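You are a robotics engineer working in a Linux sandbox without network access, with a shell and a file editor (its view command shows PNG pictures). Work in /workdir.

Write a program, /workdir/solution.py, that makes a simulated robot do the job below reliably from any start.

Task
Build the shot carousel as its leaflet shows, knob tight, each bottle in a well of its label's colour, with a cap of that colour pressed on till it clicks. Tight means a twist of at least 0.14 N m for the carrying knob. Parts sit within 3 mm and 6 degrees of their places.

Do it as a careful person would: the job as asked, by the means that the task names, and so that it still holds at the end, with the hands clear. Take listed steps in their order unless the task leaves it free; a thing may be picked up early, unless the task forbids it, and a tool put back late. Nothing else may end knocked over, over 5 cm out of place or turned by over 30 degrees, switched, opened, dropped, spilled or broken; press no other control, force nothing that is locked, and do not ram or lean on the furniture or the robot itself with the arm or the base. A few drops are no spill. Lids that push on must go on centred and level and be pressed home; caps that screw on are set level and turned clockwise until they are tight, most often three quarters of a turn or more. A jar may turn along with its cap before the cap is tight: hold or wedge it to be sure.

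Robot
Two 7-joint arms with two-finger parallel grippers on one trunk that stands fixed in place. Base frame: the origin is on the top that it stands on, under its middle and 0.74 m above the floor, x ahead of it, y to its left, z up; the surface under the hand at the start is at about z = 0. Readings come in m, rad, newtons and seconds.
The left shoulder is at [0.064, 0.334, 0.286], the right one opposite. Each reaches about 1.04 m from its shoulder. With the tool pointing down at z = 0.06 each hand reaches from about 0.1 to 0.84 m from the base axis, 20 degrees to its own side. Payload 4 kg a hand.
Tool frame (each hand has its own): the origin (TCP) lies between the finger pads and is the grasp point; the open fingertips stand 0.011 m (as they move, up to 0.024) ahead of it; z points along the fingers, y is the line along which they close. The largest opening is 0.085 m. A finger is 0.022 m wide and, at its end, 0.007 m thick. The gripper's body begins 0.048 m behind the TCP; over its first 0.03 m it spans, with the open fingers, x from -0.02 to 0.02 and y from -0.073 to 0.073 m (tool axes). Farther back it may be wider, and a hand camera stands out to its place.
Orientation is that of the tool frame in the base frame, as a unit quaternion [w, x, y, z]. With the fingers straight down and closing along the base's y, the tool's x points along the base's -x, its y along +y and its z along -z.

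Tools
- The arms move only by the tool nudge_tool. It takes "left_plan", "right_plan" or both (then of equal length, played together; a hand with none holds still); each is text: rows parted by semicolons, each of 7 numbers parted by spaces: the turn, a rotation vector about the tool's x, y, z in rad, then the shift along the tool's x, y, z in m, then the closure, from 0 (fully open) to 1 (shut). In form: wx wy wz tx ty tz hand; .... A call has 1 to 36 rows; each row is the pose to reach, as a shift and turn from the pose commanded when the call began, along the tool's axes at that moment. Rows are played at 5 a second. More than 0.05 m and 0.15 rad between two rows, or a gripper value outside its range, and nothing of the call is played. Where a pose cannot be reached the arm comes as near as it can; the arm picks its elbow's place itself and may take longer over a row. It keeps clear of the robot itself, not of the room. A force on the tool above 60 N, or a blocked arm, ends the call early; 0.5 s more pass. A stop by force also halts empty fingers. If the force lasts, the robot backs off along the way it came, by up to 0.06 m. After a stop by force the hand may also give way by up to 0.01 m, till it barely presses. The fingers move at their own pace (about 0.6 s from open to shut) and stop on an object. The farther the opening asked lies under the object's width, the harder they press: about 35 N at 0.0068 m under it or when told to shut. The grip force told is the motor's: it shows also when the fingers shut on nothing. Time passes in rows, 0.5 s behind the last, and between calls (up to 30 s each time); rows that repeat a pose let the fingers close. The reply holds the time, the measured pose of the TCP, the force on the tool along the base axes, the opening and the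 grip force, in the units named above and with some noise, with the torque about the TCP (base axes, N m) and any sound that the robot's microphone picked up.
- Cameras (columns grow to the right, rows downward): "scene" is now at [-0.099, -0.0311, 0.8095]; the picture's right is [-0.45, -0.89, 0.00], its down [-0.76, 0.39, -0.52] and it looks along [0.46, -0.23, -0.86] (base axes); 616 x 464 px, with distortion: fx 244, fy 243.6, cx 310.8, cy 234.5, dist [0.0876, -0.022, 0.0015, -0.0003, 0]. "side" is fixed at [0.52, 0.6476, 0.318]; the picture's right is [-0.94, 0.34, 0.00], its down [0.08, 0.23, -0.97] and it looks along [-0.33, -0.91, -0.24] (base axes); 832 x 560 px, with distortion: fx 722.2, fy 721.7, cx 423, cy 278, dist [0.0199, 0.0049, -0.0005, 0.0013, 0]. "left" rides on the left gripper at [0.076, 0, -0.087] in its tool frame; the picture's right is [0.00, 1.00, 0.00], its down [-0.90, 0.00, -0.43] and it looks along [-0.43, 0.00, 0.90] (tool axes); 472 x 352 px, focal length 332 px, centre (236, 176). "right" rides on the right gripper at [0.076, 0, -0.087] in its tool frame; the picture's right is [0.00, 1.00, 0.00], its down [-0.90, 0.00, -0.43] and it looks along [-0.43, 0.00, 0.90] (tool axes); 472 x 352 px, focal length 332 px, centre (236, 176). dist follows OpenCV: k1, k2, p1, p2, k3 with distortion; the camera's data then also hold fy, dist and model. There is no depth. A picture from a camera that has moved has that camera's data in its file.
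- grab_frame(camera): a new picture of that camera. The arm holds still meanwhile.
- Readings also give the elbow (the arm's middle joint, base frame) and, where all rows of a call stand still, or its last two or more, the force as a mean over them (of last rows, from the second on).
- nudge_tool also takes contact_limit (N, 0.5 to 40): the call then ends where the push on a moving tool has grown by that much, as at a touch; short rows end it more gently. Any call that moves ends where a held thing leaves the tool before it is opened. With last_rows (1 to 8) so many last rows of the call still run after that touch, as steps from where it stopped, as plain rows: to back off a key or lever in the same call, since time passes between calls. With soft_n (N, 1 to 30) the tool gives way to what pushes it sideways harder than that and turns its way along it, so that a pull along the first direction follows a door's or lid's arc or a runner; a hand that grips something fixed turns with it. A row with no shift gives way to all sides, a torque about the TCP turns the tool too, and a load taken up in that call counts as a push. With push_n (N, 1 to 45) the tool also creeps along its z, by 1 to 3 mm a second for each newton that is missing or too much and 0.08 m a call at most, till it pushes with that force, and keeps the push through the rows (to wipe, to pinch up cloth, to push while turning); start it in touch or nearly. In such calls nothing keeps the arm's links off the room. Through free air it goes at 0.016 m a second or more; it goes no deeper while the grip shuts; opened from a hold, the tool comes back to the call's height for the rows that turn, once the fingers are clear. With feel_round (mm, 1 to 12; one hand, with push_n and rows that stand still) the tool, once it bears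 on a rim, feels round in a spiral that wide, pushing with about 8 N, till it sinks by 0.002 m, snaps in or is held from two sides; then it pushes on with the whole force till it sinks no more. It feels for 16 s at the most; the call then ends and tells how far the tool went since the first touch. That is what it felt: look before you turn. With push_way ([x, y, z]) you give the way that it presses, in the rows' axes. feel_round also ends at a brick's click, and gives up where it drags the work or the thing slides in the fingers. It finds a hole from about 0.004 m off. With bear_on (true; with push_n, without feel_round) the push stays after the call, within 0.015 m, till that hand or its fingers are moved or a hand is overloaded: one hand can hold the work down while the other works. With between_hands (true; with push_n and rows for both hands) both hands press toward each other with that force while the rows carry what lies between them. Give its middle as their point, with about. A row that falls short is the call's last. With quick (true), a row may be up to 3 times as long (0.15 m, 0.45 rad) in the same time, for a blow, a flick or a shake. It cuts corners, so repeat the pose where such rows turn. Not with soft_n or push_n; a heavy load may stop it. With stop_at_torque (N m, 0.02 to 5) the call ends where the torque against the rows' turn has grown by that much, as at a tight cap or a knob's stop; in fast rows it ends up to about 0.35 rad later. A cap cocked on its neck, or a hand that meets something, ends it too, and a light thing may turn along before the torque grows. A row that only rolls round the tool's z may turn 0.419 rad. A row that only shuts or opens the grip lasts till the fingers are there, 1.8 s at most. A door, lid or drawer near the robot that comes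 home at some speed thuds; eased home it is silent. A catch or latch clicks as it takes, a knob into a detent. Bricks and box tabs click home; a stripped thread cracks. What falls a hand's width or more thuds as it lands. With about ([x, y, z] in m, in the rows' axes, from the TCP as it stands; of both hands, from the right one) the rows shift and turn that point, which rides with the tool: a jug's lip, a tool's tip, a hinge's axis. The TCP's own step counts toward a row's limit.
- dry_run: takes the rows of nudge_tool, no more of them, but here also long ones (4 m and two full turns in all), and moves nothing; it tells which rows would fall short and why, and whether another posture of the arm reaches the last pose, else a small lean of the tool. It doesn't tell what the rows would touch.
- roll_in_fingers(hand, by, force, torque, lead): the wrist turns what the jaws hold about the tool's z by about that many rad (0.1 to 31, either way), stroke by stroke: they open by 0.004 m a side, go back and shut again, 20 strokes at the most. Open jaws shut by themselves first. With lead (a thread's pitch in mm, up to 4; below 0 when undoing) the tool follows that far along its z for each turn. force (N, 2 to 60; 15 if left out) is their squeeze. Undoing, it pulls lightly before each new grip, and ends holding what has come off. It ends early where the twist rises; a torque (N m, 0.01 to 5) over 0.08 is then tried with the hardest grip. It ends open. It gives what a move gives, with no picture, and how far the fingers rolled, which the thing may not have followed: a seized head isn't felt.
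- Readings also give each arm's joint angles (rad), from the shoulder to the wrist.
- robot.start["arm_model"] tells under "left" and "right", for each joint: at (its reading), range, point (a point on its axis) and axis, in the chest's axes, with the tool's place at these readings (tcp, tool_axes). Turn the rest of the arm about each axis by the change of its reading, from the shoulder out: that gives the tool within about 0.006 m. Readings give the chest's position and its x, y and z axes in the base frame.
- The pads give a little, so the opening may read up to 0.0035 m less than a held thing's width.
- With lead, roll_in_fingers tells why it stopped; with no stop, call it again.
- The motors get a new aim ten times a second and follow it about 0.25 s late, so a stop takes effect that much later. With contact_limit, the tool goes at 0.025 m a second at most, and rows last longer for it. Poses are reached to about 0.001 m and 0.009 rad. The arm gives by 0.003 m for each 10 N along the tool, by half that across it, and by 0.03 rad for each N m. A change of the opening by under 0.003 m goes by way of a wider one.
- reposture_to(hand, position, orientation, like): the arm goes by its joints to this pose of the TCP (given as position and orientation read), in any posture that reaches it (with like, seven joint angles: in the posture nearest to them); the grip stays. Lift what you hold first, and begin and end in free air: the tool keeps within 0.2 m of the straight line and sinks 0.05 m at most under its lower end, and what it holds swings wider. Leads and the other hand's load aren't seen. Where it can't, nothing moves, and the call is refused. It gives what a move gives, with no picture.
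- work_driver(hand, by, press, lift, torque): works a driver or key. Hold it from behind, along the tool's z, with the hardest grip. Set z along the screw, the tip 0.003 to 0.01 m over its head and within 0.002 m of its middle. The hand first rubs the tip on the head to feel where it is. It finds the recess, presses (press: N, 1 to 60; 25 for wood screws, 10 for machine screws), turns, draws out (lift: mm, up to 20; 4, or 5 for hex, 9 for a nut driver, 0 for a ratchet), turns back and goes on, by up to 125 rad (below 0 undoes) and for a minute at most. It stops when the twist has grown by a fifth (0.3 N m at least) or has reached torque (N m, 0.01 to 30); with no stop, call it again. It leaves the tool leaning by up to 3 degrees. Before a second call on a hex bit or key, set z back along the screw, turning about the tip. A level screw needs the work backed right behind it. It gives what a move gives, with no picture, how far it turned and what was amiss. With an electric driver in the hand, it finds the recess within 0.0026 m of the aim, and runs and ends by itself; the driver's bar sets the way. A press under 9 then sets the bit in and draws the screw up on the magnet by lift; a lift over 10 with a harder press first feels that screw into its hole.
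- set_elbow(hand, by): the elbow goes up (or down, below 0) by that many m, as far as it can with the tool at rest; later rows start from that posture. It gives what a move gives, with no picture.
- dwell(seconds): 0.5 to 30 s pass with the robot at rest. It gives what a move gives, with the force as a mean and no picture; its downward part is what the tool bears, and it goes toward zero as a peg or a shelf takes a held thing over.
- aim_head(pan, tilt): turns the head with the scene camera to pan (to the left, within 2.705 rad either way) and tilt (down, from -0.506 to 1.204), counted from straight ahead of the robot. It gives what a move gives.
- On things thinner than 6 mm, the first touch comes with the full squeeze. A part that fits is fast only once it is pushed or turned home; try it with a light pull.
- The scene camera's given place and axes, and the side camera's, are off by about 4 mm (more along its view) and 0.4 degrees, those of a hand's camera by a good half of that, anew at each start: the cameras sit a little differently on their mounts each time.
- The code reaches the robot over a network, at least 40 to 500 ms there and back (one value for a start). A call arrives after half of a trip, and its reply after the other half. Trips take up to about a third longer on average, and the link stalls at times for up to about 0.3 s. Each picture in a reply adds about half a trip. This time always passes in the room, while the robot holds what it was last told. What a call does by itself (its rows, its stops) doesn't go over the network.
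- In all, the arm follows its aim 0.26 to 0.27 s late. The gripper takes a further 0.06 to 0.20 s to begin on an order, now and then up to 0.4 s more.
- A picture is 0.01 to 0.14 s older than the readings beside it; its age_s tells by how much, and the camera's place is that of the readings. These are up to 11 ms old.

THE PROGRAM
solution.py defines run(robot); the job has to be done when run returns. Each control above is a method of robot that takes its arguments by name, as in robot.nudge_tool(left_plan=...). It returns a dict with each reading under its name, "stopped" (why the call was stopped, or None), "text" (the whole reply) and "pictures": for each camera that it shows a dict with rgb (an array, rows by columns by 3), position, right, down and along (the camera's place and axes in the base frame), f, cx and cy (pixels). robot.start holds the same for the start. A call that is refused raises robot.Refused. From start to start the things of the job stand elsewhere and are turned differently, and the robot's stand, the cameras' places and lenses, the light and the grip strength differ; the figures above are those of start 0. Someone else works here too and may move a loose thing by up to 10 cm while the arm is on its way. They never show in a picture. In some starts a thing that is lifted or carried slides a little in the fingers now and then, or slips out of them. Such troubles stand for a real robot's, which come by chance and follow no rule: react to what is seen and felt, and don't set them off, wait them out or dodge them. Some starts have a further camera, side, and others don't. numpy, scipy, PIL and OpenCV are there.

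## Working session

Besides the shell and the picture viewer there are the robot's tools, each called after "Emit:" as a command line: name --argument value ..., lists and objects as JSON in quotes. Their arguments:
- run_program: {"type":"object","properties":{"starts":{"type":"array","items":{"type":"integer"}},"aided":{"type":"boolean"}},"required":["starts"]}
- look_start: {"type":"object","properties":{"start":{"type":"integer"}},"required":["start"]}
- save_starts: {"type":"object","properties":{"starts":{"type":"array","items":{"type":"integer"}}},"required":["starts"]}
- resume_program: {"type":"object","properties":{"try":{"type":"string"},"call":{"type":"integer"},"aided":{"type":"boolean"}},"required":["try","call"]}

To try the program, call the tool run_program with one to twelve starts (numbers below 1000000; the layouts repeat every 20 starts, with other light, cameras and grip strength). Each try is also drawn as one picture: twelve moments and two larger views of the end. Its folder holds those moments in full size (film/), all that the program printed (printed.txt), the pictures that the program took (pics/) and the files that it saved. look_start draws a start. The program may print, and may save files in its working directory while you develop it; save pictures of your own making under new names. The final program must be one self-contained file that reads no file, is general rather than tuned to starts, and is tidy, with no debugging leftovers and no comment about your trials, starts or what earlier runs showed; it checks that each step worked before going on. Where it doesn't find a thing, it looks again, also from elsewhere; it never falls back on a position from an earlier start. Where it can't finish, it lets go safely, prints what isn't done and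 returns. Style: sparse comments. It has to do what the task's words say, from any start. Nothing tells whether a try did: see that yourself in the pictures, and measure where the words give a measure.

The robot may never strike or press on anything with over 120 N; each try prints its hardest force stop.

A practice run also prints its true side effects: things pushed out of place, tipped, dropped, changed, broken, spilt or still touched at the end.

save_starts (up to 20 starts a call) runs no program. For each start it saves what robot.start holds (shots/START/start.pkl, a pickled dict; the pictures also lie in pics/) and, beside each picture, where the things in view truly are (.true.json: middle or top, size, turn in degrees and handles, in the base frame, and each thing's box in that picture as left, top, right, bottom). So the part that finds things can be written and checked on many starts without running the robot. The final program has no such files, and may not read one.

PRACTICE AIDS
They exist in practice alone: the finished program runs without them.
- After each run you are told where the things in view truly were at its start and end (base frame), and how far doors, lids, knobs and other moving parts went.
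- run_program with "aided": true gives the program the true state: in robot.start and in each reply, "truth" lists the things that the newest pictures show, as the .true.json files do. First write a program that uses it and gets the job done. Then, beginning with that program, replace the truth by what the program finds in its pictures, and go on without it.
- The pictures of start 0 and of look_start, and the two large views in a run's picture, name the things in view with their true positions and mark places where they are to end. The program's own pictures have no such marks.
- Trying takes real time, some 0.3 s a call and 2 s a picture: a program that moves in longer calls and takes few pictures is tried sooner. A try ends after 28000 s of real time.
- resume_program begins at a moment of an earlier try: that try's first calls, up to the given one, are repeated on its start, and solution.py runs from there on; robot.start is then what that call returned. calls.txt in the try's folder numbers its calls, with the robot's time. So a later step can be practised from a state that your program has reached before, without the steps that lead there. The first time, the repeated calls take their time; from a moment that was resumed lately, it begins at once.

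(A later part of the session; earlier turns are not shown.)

```bash
cd /workdir && cat src/a_head.py src/b_parts.py src/c_vision.py
```

```text
"""Builds the shot carousel: ring, turntable, sleeve, knob, bottles, then caps."""
from collections import namedtuple
from dataclasses import dataclass, field
from itertools import chain, islice, product

import cv2
import numpy as np
from scipy import ndimage
from scipy.optimize import least_squares
from scipy.spatial.transform import Rotation

HANDS = ("left", "right")
UP = np.array([0.0, 0.0, 1.0])
TAU = 2 * np.pi
MM = 0.001
YAWS = np.arange(24) * TAU / 24
MOST_STEPS = 20

OPEN = 0.0853
PAD_HALF = 0.011
PICK_SLACK, RELEASE_SLACK, SQUEEZE = 0.016, 0.01, 0.008
OVER_SPINDLE = 0.1055  # lowest TCP with the palm clear of the spindle's tip
# Convex pieces of a finger, as sections: distance behind the tip, half width, inner and outer face.
FINGER_SHAPE = np.array([[(0, 11, 0, 8), (38, 11, 0, 8)], [(6, 8, 7, 13), (45, 8, 2, 15)], [(38, 15, 3, 22), (70, 20, 8, 45)]]) * MM
CAMERA_AT = np.array([0.076, 0.0, -0.087])
CAMERA_AIM = np.array([-0.34, 0.0, 0.94])
UPPER_ARM, FOREARM, WRIST_TO_TCP = 0.4208, 0.3143, 0.3095


class Trouble(Exception):
    """A step did not work, but may at another try."""


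class Impasse(Exception):
    """The job cannot go on."""


def norm(v):
    return np.linalg.norm(v, axis=-1)


def unit(v):
    return v / np.maximum(norm(v), 1e-12)[..., None]


def wrap(angle):
    return (angle + np.pi) % TAU - np.pi


def turn(rotvec):
    return Rotation.from_rotvec(rotvec).as_matrix()


def turn_z(angle):
    return turn(np.multiply.outer(angle, UP))


def turn_y(angle):
    return turn(np.multiply.outer(angle, [0.0, 1.0, 0.0]))


def heading(angle):
    return np.stack([np.cos(angle), np.sin(angle), np.zeros_like(angle)], axis=-1)


def bearing(v):
    return np.arctan2(v[..., 1], v[..., 0])


def tool_axes(yaw, pitch):
    """Fingers down, camera facing yaw; pitch swings the fingers the way that the camera faces."""
    return turn_z(yaw) @ turn_y(np.pi - np.asarray(pitch))


def at_height(point, z):
    return np.array([point[0], point[1], z])


def tip_reach(width):
    """How far the fingertips stand ahead of the TCP at this opening."""
    return np.interp(width, [0, 0.017, 0.034, 0.051, 0.068, OPEN], [0.024, 0.0244, 0.0232, 0.021, 0.0168, 0.0108])


class Pose(namedtuple("Pose", "p yaw pitch")):
    @property
    def axes(self):
        return tool_axes(self.yaw, self.pitch)

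    def shifted(self, by):
        return Pose(self.p + by, self.yaw, self.pitch)

    def raised_to(self, z):
        return self.shifted(max(z - self.p[2], 0) * UP)


def frames(poses):
    return np.array([q.p for q in poses]), tool_axes([q.yaw for q in poses], [q.pitch for q in poses])


# ---------------------------------------------------------------- the kit

WOOD = np.array([5.2, 0.13, 0.45], np.float32)
# Least and greatest lightness, hue and saturation, counted from the table's.
COLOURS = {
    "black": ((-9, -0.17, -9), (-0.2, 0.07, -0.18)),
    "brown": ((-9, 0.01, -0.4), (0.02, 0.4, 0.05)),
    "white": ((-0.8, -0.24, -9), (9, 0.1, -0.14)),
    "pale": ((-0.25, -0.22, -0.36), (9, 0.08, 0.06)),
    "dark": ((-9, -0.15, -0.36), (-0.2, 0.32, 9)),
    "yellow": ((-0.5, -0.35, -0.15), (9, -0.02, 9)),
    "green": ((-9, -9, -0.2), (9, -0.15, 9)),
    "orange": ((-9, 0.06, 0.05), (0.15, 9, 9)),
    "light orange": ((-0.7, -0.08, -0.28), (9, 0.4, 9)),
    "green well": ((-9, -9, -0.3), (9, -0.12, 9)),
    "orange well": ((-9, -0.12, -0.3), (9, 9, 9)),
}


class Kind:
    """A turned shape. Its profile, further circles and painted bands are (radius, height) in mm.

    Rim is the profile's clearest corner. Grip is the width in the fingers and how low their tips go;
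    side grip is the width and the height at which it is taken when it lies.
    """

    def __init__(self, name, count, profile, paint, grip, side_grip=None, marks=(), rim=-1, least_support=0.42):
        self.name, self.count, self.least_support = name, count, least_support
        self.profile = np.array(profile) * MM
        self.circles = np.array([*profile, *marks]) * MM
        self.paint = {colour: np.array(bands) * MM for colour, bands in paint.items()}
        self.flank_colour = list(paint)[-1]
        self.rim = self.profile[rim]
        self.grip_width, self.grip_height = np.array(grip) * MM
        self.side_width, self.side_height = np.array(side_grip or grip) * MM
        self.topples = side_grip is not None
        self.radius, self.height = self.profile.max(axis=0)

    def radius_at(self, z):
        return np.interp(z, self.profile[:, 1], self.profile[:, 0], left=-1, right=-1)


def bottle_kind(name, count, label, juice):
    return Kind(name, count, [(17.1, 0), (17.9, 52.5), (11.2, 66.6), (11.2, 82.5), (10.3, 83.9)],
                {"white": [(7, 84.2)], juice: [(14.6, 60)], label: [(17.6, 23), (17.9, 49)]}, (23, 67), (35.6, 38), [(17.8, 20.6)])


def cap_kind(colour, count, top):
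    return Kind(colour + " cap", count, [(15.4, 0), (15.4, 16.3), (14.5, 18)],
                {colour: [(15.5, 9)], top: [(4, 18.3), (11, 18.3), (13.8, -0.3)]}, (31, 5), (31, 18.5), [(12.3, 0)], least_support=0.5)


FOOT = Kind("foot", 1, [(75, 0), (75, 15), (71.3, 20), (6, 20), (6, 135), (4.3, 135), (3.2, 150)],
            {"brown": [(45, 20.5), (62, 20.5)]}, (12, 110), rim=1, least_support=0.36)
RING = Kind("bearing ring", 1, [(27.9, 0), (27.9, 12)], {"black": [(18, 12.5)]}, (55.3, 3), (55.3, 17.5), [(7.4, 12)])
TURNTABLE = Kind("turntable", 1, [(105.8, 0), (105.8, 6), (17, 6), (17, 54)],
                 {"white": [(102, 6.5)]}, (34, 31), marks=[(6.4, 54)], rim=1, least_support=0.3)
SLEEVE = Kind("sleeve", 1, [(13.9, 0), (13.9, 49.4)],
              {"pale": [(10.2, 49.8)], "dark": [(3.5, 49.8)], "wooden": [(14, 12), (14, 38)]}, (28, 24), (28, 32), [(6.6, 0), (6.6, 49.4)])
KNOB = Kind("knob", 1, [(14.5, 0), (11, 15.7), (17.4, 23.5), (17.4, 37), (13.8, 42)],
            {"brown": [(4, 42.5), (11, 42.5), (17.5, 30), (13, 8), (10, -0.3)]}, (35.5, 18), (35.5, 31), [(4.3, 0)], least_support=0.35)
BOTTLE = {"green": bottle_kind("ginger bottle", 4, "green", "yellow"),
          "orange": bottle_kind("turmeric bottle", 3, "orange", "light orange")}
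CAP = {"green": cap_kind("green", 4, "green"), "orange": cap_kind("orange", 3, "light orange")}
KINDS = [FOOT, TURNTABLE, *BOTTLE.values(), SLEEVE, KNOB, RING, *CAP.values()]

STACK = {RING: 0.02, TURNTABLE: 0.032, SLEEVE: 0.086, KNOB: 0.1443}
LEAFLET_ORDER = [*STACK, *BOTTLE.values(), *CAP.values()]
REVERSIBLE = (RING, SLEEVE)
KNOB_LEAD, KNOB_TURN, KNOB_TORQUE = 1.25 * MM, 38.0, 0.19
CAP_SEAT = 0.069
UPRIGHT, LYING, INVERTED = 1, 0, -1
WELL_COLOURS = ["green", "orange", "green", "orange", "green", "orange", "green"]
WELL_ANGLES = np.arange(7) * TAU / 7
WELL_CIRCLE, WELL_INNER, WELL_OUTER, WELL_FLOOR, WELL_TOP = np.array([62.9, 20, 23.9, 6, 23.6]) * MM


@dataclass(eq=False)
class Part:
    """p is the middle of its underside; the last of its axes runs from there to its top."""
    kind: Kind
    p: np.ndarray
    axes: np.ndarray = field(default_factory=lambda: np.eye(3))

    def point(self, height):
        return self.p + height * self.axes[:, 2]

    @property
    def middle(self):
        return self.point(self.kind.height / 2)

    @property
    def stance(self):
        return round(self.axes[2, 2])

    @property
    def has_heading(self):
        return self.kind is TURNTABLE or self.stance == LYING

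    @property
    def grip_width(self):
        return self.kind.side_width if self.stance == LYING else self.kind.grip_width

    @property
    def spot(self):
        """The point under its middle, level with its lowest edge."""
        radii, heights = self.kind.profile.T
        return at_height(self.middle, self.p[2] + (heights * self.axes[2, 2] - radii * norm(self.axes[2, :2])).min())

    @property
    def footprint(self):
        return self.kind.radius if self.stance == UPRIGHT else np.hypot(self.kind.radius, self.kind.height / 2)

    def put_on(self, spot):
        return Part(self.kind, self.p + spot - self.spot, self.axes)

    def flipped(self):
        return Part(self.kind, self.point(self.kind.height), self.axes @ turn_y(np.pi))

    def wells(self, height):
        return self.point(height) + WELL_CIRCLE * heading(WELL_ANGLES) @ self.axes.T

    def spun(self, angle):
        return Part(self.kind, self.p, self.axes @ turn_z(angle))

    def moved(self, shift, swing):
        left, _, right = np.linalg.svd(swing @ self.axes)
        return Part(self.kind, swing @ self.p + shift, left @ right)

    def contains(self, points):
        local = (points - self.p) @ self.axes
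        return np.hypot(local[..., 0], local[..., 1]) < self.kind.radius_at(local[..., 2]) - 0.1 * MM

    def circle(self, radius, centre):
        angles = np.linspace(0, TAU, int(np.clip(TAU * radius / 0.0025, 16, 110)), endpoint=False)
        return centre + radius * heading(angles) @ self.axes.T, heading(angles + TAU / 4) @ self.axes.T

    def outline(self, eye):
        """Runs of points and tangents along the edges that an eye may see."""
        runs = [self.circle(r, self.point(z)) for r, z in self.kind.circles]
        x, y, above = (eye - self.p) @ self.axes
        for (r0, z0), (r1, z1) in zip(self.kind.profile, self.kind.profile[1:]):
            cosine = (r0 + (r1 - r0) * (above - z0) / max(z1 - z0, 1e-6)) / max(np.hypot(x, y), 1e-6)
            if z1 - z0 > 4 * MM and abs(cosine) < 0.9:
                for out in heading(np.arctan2(y, x) + np.arccos(cosine) * np.array([-1, 1])) @ self.axes.T:
                    runs.append(line(self.point(z0) + r0 * out, self.point(z1) + r1 * out))
        if self.kind is TURNTABLE:
            runs += [self.circle(r, well) for well in self.wells(WELL_TOP) for r in (WELL_INNER, WELL_OUTER)]
        return runs

    def band(self, radius, height, eye):
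        """The points of a painted circle that face the eye and, on a lying part, the light."""
        points, tangents = self.circle(radius, self.point(height))
        normals = np.sign(height) * self.axes[:, 2]
        below, above = self.kind.radius_at([height - 0.1 * MM, height + 0.1 * MM])
        if abs(below - radius) < MM:
            normals = unit(np.cross(tangents, normals) + normals * (below - above) / (0.2 * MM))
        return points[((normals * unit(eye - points)).sum(axis=1) > 0.25) & ((normals[..., 2] > 0.4) | (self.stance != LYING))]

    def patches(self, eye):
        for colour, bands in self.kind.paint.items():
            yield np.vstack([self.band(r, z, eye) for r, z in bands]), colour
        if self.kind is TURNTABLE:
            for well, colour in zip(self.wells(WELL_TOP), WELL_COLOURS):
                yield self.circle((WELL_INNER + WELL_OUTER) / 2, well)[0], colour + " well"

    def cylinders(self):
        """Upright cylinders (x, y, r, bottom, top) that cover it."""
        kind = self.kind
        if self.stance == LYING:
            heights = np.linspace(0.006, kind.height - 0.006, int(kind.height / 0.012) + 1)
            return [(*self.point(z)[:2], r + MM, 0, self.point(z)[2] + r) for z, r in zip(heights, kind.radius_at(heights))]
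        pieces = [(max(r0, r1), z0, z1) for (r0, z0), (r1, z1) in zip(kind.profile, kind.profile[1:]) if z1 > z0]
        if kind is TURNTABLE:
            pieces.append((WELL_CIRCLE + WELL_OUTER, WELL_FLOOR, WELL_TOP))
        return [(*self.p[:2], r, *sorted(self.point(z)[2] for z in ends)) for r, *ends in pieces]

    def gap_to(self, other):
        """The level distance between those pieces of the two that stand at the same height."""
        a, b = np.array(self.cylinders())[:, None], np.array(other.cylinders())
        beside = np.minimum(a[..., 4], b[:, 4]) - np.maximum(a[..., 3], b[:, 3]) > 0
        return (norm(a[..., :2] - b[:, :2]) - a[..., 2] - b[:, 2]).min(initial=1.0, where=beside)

    def spheres(self):
        radii = np.arange(self.kind.radius, 0, -0.02)
        points = [self.circle(r, self.point(z))[0][::5] for r, z in [*self.kind.profile, *((r, 0) for r in radii)]]
        return np.pad(np.vstack(points), ((0, 0), (0, 1)), constant_values=0.002)


def line(a, b):
    points = np.linspace(a, b, int(norm(np.subtract(b, a)) / 0.0025) + 2)[1:-1]
    return points, np.broadcast_to(unit(np.subtract(b, a)), points.shape)


# ---------------------------------------------------------------- seeing

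def sample(image, pixels):
    grid = pixels.astype(np.float32).reshape(len(pixels), -1, 2)
    return cv2.remap(image, grid, None, cv2.INTER_LINEAR).reshape(pixels.shape[:-1] + image.shape[2:])


def level_grid(xs, ys, z):
    return np.stack(np.broadcast_arrays(xs[:, None], ys[None, :], z), axis=-1)


def edge_field(image):
    """Cosine and sine of twice the edge normal's angle, fading where the contrast is faint."""
    gx, gy = (cv2.Scharr(image, cv2.CV_32F, *order, scale=1 / 32) for order in ((1, 0), (0, 1)))
    xx, yy, xy = (np.einsum("ijk,ijk->ij", a, b) for a, b in ((gx, gx), (gy, gy), (gx, gy)))
    strongest = cv2.dilate(xx + yy, np.ones((3, 3)))
    return np.dstack([xx - yy, 2 * xy]) / (0.5 * (xx + yy + strongest) + 12)[..., None]


def doubled(normals):
    x, y = np.moveaxis(normals, -1, 0)
    return np.stack([x * x - y * y, 2 * x * y], axis=-1)


class View:
    """A picture with its camera."""

    def __init__(self, picture):
        rgb = np.asarray(picture["rgb"], np.float32)
        self.log = np.log(rgb + 8)
        mix = np.array([[0.3, 0.55, 0.15], [1.2, -1.2, 0], [0.45, 0.45, -0.9]], np.float32)
        self.tones = cv2.GaussianBlur(rgb @ mix.T, (0, 0), 0.7)
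        self.edges = edge_field(self.tones)
        self.eye = np.array(picture["position"], float)
        self.axes = np.array([picture["right"], picture["down"], picture["along"]], float)
        self.focal = np.array([picture["f"], picture.get("fy", picture["f"])])
        self.centre = np.array([picture["cx"], picture["cy"]]) - 0.5
        self.dist = np.array(picture.get("dist", np.zeros(5)), float)

    def project(self, points):
        q = (points - self.eye) @ self.axes.T
        flat = np.clip(q[..., :2] / np.maximum(q[..., 2:], 1e-4), -1.5, 1.5)
        if self.dist.any():
            x, y = np.moveaxis(flat, -1, 0)
            k1, k2, p1, p2, k3 = self.dist
            r = x * x + y * y
            gain = 1 + r * (k1 + r * (k2 + r * k3))
            flat = np.stack([x * gain + 2 * p1 * x * y + p2 * (r + 2 * x * x),
                             y * gain + p1 * (r + 2 * y * y) + 2 * p2 * x * y], axis=-1)
        return flat * self.focal + self.centre


class HandView(View):
    """A picture from a gripper. Its tint is lightness, hue and saturation, counted from the table's."""

    def __init__(self, picture, hand, tool, width, mount):
        super().__init__(picture)
        self.hand, self.tool, self.width = hand, tool, width
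        self.given = self.eye, self.axes
        self.remount(mount)
        self.fingers = np.zeros(self.log.shape[:2], np.float32)
        for side in (-1, 1):
            for sections in FINGER_SHAPE:
                corners = [(x, side * (width / 2 + out), tip_reach(width) - back)
                           for back, half, *outs in sections for x in (-half, half) for out in outs]
                pixels = self.project(tool[0] + np.array(corners) @ tool[1].T)
                cv2.fillConvexPoly(self.fingers, cv2.convexHull(pixels.round().astype(np.int32)), 1)
        self.fingers = cv2.dilate(self.fingers, np.ones((5, 5)))
        tint = self.log @ np.array([[0.3, 0.55, 0.15], [1, -1.25, 0.25], [0, 1, -1]], np.float32).T
        woody = (abs(tint - WOOD) < [0.7, 0.12, 0.16]).all(axis=-1) & (self.fingers == 0)
        self.tint = tint - (np.median(tint[woody], axis=0) if woody.mean() > 0.05 else WOOD)

    def remount(self, mount):
        """Mount is the camera's shift and turn from its given place, in its own axes."""
        eye, axes = self.given
        self.eye, self.axes = eye + mount[:3] @ axes, turn(mount[3:]) @ axes

    def shows(self, points, parts):
        """Which points are in the picture, with neither a finger nor one of the parts before them."""
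        pixels = self.project(points)
        seen = ((pixels > 3) & (pixels < np.array(self.fingers.shape[::-1]) - 4)).all(axis=-1)
        seen &= (sample(self.fingers, pixels) < 0.5) | (abs((points - self.tool[0]) @ self.tool[1][:, 1]) < self.width / 2)
        rays = unit(self.eye - points)
        for part in parts:
            size = np.hypot(part.kind.radius, part.kind.height / 2)
            nearest = np.einsum("ij,ij->i", part.middle - points, rays)
            near = np.flatnonzero(seen & (norm(points + nearest[:, None] * rays - part.middle) < size))
            steps = np.maximum(nearest[near, None] - size, 0) + np.arange(0.001, 2 * size, 0.003)
            seen[near] = ~part.contains(points[near, None] + steps[..., None] * rays[near, None]).any(axis=1)
        return seen


def slide(direction, reach):
    return np.r_[np.multiply(direction, reach), 0, 0, 0]


def spin(axis, pivot, reach):
    return reach * np.r_[np.cross(pivot, axis), axis]


def level_slides(reach):
    return [slide([1, 0, 0], reach), slide([0, 1, 0], reach)]


class Contour:
    """Model edges laid over a picture. Freedoms are slides and spins, scaled to how far they may go."""

    def __init__(self, view, runs, parts, freedoms):
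        points, tangents = (np.vstack(v) for v in zip(*runs))
        seen = view.shows(points, parts)
        self.view, self.freedoms, self.count = view, np.array(freedoms), seen.sum()
        points, tangents = points[seen], tangents[seen]
        self.pixels = view.project(points)
        self.normals = unit(view.project(points + 1e-4 * tangents) - self.pixels)[:, ::-1] * [1, -1]
        self.flow = np.array([view.project(points + 0.01 * (f[:3] + np.cross(f[3:], points))) - self.pixels for f in freedoms]) * 100

    def motion(self, amounts):
        twist = amounts @ self.freedoms
        return turn(twist[3:] / 2) @ twist[:3], turn(twist[3:])

    def search(self):
        sizes = np.sqrt((self.flow ** 2).sum(axis=2).mean(axis=1))
        counts = np.minimum(sizes / 1.2, 16)
        counts *= min(1, (9000 / np.prod(2 * counts + 1)) ** (1 / len(counts)))
        ticks = [np.arange(-n, n + 1) / max(n, 1) for n in counts.round()]
        grid = np.stack(np.meshgrid(*ticks), axis=-1).reshape(-1, len(ticks))
        some = slice(None, None, 1 + self.count // 250)
        field_ = sample(self.view.edges, self.pixels[some] + np.tensordot(grid, self.flow[:, some], 1))
        scores = np.einsum("gij,ij->g", field_, doubled(self.normals[some])) / field_.shape[1]
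        return self.motion(grid[np.argmax(scores - 0.02 * norm(grid))])

    def matches(self, window):
        """Offset to the picture's edge along each normal, and how much that edge counts."""
        offsets = np.arange(-window - 1, window + 1.01, 0.5)
        tones = sample(self.view.tones, self.pixels[:, None] + offsets[:, None] * self.normals[:, None])
        slope = norm(tones[:, 2:] - tones[:, :-2])
        crests = (slope[:, 1:-1] >= slope[:, :-2]) & (slope[:, 1:-1] > slope[:, 2:])
        best = np.argmax(crests * slope[:, 1:-1] * np.exp(-(offsets[2:-2] / window) ** 2), axis=1)
        before, at, after = (slope[np.arange(self.count), best + i] for i in range(3))
        found = offsets[best + 2] + np.clip(0.25 * (after - before) / np.maximum(2 * at - before - after, 1e-6), -0.25, 0.25)
        agreement = (sample(self.view.edges, self.pixels + found[:, None] * self.normals) * doubled(self.normals)).sum(axis=1)
        return found, np.maximum(agreement, 0) * crests.any(axis=1)

    def step(self, window):
        found, weight = self.matches(window)
        slopes = (self.flow * self.normals).sum(axis=2).T
        amounts = np.zeros(len(self.freedoms))
        for scale in (window, 1.0, 0.6):
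            weighted = slopes.T * weight / (1 + ((found - slopes @ amounts) / scale) ** 2)
            amounts = np.linalg.solve(weighted @ slopes + 4 * np.eye(len(amounts)), weighted @ found)
        return self.motion(amounts)

    def support(self):
        found, weight = self.matches(2)
        return np.mean(weight * np.exp(-(found / 1.3) ** 2))


def fit(view, part, freedoms, others=()):
    """Moves the part onto its edges. Returns it and how well the picture bears it out."""
    for window in (None, 3, 2, 0):
        contour = Contour(view, part.outline(view.eye), [part, *others], freedoms)
        if contour.count < 20:
            return part, 0.0
        if window == 0:
            return part, contour.support()
        part = part.moved(*(contour.step(window) if window else contour.search()))


def find_slide(view, part):
    """Where a held part sits between the pads now, and how well the picture bears that out."""
    p, axes = view.tool
    pivot, hinge = p + 0.015 * axes[:, 2], axes[:, 1]
    ray = unit(pivot - view.eye)
    across = np.cross(hinge, ray)

    def fitted(seed, *freedoms):
        own_spin = [spin(seed.axes[:, 2], seed.p, 0.12)] * (seed.kind is TURNTABLE)
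        return fit(view, seed, [*freedoms, *own_spin])

    still, support = fitted(part, slide(across, 0.7 * MM), slide(hinge, MM), slide(ray, MM))
    best = still, support + 0.04
    for tilt in (0, -0.2, 0.2, -0.4, 0.4):
        swing = turn(tilt * hinge)
        for drop in np.arange(-3, 14, 4) * MM:
            seed = still.moved(pivot - swing @ pivot - drop * UP, swing)
            seed, _ = fitted(seed, slide(across, 0.005), spin(hinge, pivot, 0.12), slide(ray, 0.002))
            result = fitted(seed, slide(across, MM), spin(hinge, pivot, 0.03), slide(ray, 0.002), slide(hinge, 0.7 * MM))
            best = max(best, result, key=lambda result: result[1])
        if best[1] > part.kind.least_support + 0.05:
            break
    return best


def is_tinted(tint, colour):
    low, high = COLOURS[colour]
    return ((tint > low) & (tint < high)).all(axis=-1)


def has_colour(view, points, colour):
    return is_tinted(np.median(sample(view.tint, view.project(points)), axis=0), colour)


def wrong_colours(view, part, others):
    """How many of the part's visible patches have another colour than they should."""
    patches = [(points[view.shows(points, [part, *others])], colour) for points, colour in part.patches(view.eye) if len(points)]
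    return sum(not has_colour(view, points, colour) for points, colour in patches if len(points) > 8)


def read_label(view, part):
    """A held bottle as the kind that its label shows from close by."""
    if part.kind not in BOTTLE.values():
        return part
    points = np.vstack([part.band(r, z, view.eye) for r, z in BOTTLE["green"].paint["green"]])
    if len(points) < 8 or (seen := view.shows(points, [part])).sum() < 8:
        return part
    return Part(BOTTLE["green" if has_colour(view, points[seen], "green") else "orange"], part.p, part.axes)


def in_sight(view, part, others):
    """What share of the part's rim the picture would show; none, if it is seen too flatly or from too far."""
    radius, height = part.kind.rim
    ray = view.eye - part.middle
    if ray @ ray > ray[2]:
        return 0.0
    return view.shows(part.circle(0.85 * radius, part.middle if part.stance == LYING else part.point(height))[0], others).mean()


def best_match(view, seeds, others, reach):
    """Of the seeds, each fitted within reach, the one that the picture bears out best, if any."""
    fits = [fit(view, seed, level_slides(reach) + [spin(UP, seed.middle, 0.15)] * seed.has_heading, others) for seed in seeds]
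    for part, support in sorted(fits, key=lambda result: -result[1]):
        if support > part.kind.least_support:
            for angle in WELL_ANGLES if part.kind is TURNTABLE else [0.0]:
                if not wrong_colours(view, part.spun(angle), others):
                    return part.spun(angle)
    return None


def recognise(view, part, others, reach):
    """The part where the picture shows it, if it does so within reach."""
    spins = (0, -0.3, 0.3) if part.kind is TURNTABLE else (0,)
    return best_match(view, map(part.spun, spins), others, reach)


def top_view(view, z):
    """The picture laid out on the level plane at height z: the points, their spacing and the edges there."""
    above = max(view.eye[2] - z, 0.03)
    corners = np.array([[x, y, 1] for x in (-0.72, 0.72) for y in (-0.54, 0.54)]) @ view.axes
    spots = view.eye[:2] + corners[:, :2] * above / np.maximum(-corners[:, 2:], 0.5)
    step = max(1.1 * above / view.focal[0], 0.6 * MM)
    points = level_grid(*(np.arange(low, high, step) for low, high in zip(spots.min(axis=0), spots.max(axis=0))), z)
    return points, step, edge_field(sample(view.tones, view.project(points)))


def kernel_offsets(reach):
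    ticks = np.arange(-int(reach) - 2, int(reach) + 3)
    return np.dstack(np.meshgrid(ticks, ticks))


def peaks(score):
    i, j = np.nonzero((score > 0.22) & (score == cv2.dilate(score, np.ones((7, 7)))))
    order = np.argsort(-score[i, j])[:40]
    return i[order], j[order]


def find_rims(view, radius, z):
    """Middles of level circles of this radius at this height, the clearest first."""
    points, step, edges = top_view(view, z)
    offsets = kernel_offsets(radius / step)
    ring = np.exp(-((norm(offsets) - radius / step) / 0.7) ** 2)
    score = sum(cv2.filter2D(edges[..., i], -1, ring * doubled(unit(offsets))[..., i]) for i in (0, 1)) / ring.sum()
    return points[peaks(score)][:, :2]


def find_fallen(view, kind):
    """Yields parts of this kind as they might lie, going by pairs of straight flanks."""
    (_, low), (_, high) = max(zip(kind.profile, kind.profile[1:]), key=lambda ends: min(ends[0][0], ends[1][0]))
    points, step, edges = top_view(view, kind.radius)
    half = (high - low) / 2 / step
    offsets = kernel_offsets(half)
    cells = np.dstack(np.indices(points.shape[:2])[::-1])
    angles, scores = np.arange(36) * np.pi / 36, []
    for along, across in zip(heading(angles), heading(angles + TAU / 4)):
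        flank = np.exp(-(offsets @ across[1::-1] / 0.9) ** 2) * (abs(offsets @ along[1::-1]) < half)
        strength = cv2.filter2D(edges @ doubled(across[1::-1]), -1, flank / flank.sum())
        slant = np.hypot(1, (points - view.eye) @ across / (view.eye[2] - kind.radius))
        out = (slant * kind.radius / step)[..., None] * across[1::-1]
        sides = sample(strength, cells + out), sample(strength, cells - out)
        scores.append((2 * np.minimum(*sides) + np.maximum(*sides)) / 3)
    found = peaks(np.max(scores, axis=0) * is_tinted(sample(view.tint, view.project(points)), kind.flank_colour))
    for point, angle in zip(points[found], angles[np.argmax(scores, axis=0)[found]]):
        for axes in turn_z(angle + np.array([0, np.pi])) @ turn_y(TAU / 4):
            yield Part(kind, point - (low + high) / 2 * axes[:, 2], axes)


def find_mounts(views, parts):
    """Finds how the hands' cameras really sit, and where the parts are, so that all views agree."""
    seen = []
    for view in views:
        found = {}
        for i, part in enumerate(parts):
            others = parts[:i] + parts[i + 1:]
            if in_sight(view, part, others) > 0.75 and (match := recognise(view, part, others, 0.008)):
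                found[i] = view.project(match.middle)
        seen.append((list(found), np.reshape(list(found.values()), (-1, 2))))

    def unpack(x):
        shifts = np.c_[x[12:].reshape(-1, 2), np.zeros(len(parts))] * MM
        return dict(zip(HANDS, x[:12].reshape(2, 6) * MM)), shifts

    def errors(x):
        mounts, shifts = unpack(x)
        middles = [part.middle for part in parts] + shifts
        rows = [x[:12] / np.tile([3, 3, 4, 4, 4, 4], 2), x[12:] / 50]
        for view, (indices, pixels) in zip(views, seen):
            view.remount(mounts[view.hand])
            rows.append((view.project(middles[indices]) - pixels).ravel() / 0.5)
        return np.concatenate(rows)

    return unpack(least_squares(errors, np.zeros(12 + 2 * len(parts)), loss="soft_l1", max_nfev=40).x)


def find_room(views):
    """Finds where the wooden top ends at the two walls and at the leaflet."""
    step = 0.004
    xs, ys = np.arange(-0.04, 1.1, step), np.arange(-1.4, 0.8, step)
    wood = np.zeros((len(xs), len(ys)), bool)
    for view in views:
        log = sample(view.log, view.project(level_grid(xs, ys, 0.0)))
        warmth = log[..., 1] - log[..., 2]
        near = (log[..., 0] > 2) & (xs[:, None] < 0.45) & (abs(ys) < 0.3)
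        wood |= ndimage.binary_opening(warmth > 0.78 * np.median(warmth[near]), iterations=2)
    labels, count = ndimage.label(wood)
    wood = np.isin(labels, 1 + np.flatnonzero(ndimage.sum(wood, labels, range(1, count + 1)) * step ** 2 > 0.006))
    right = np.argmax(wood.sum(axis=0) * step > 0.06)
    back = len(xs) - 1 - np.argmax(wood.sum(axis=1)[::-1] * step > 0.08)
    ends = (np.roll(wood, 2, 0) & ~np.roll(wood, -2, 0))[:, right:right + int(0.85 / step)].sum(axis=1)
    front = np.argmax(ndimage.uniform_filter1d(ends * (abs(xs[back] - 0.21 - xs) < 0.06) * 1.0, 3))
    covered = ndimage.binary_opening(wood[front + 2:back].mean(axis=0) < 0.25, iterations=20)
    covered &= ~wood[front + 2:front + 5].any(axis=0) & (ys > ys[right] + 0.12)
    if ends[front] * step < 0.1 or not covered.any() or ys[right] > -0.38:
        return None
    return Room(ys[right], xs[back], xs[front], ys[np.argmax(covered)])
```

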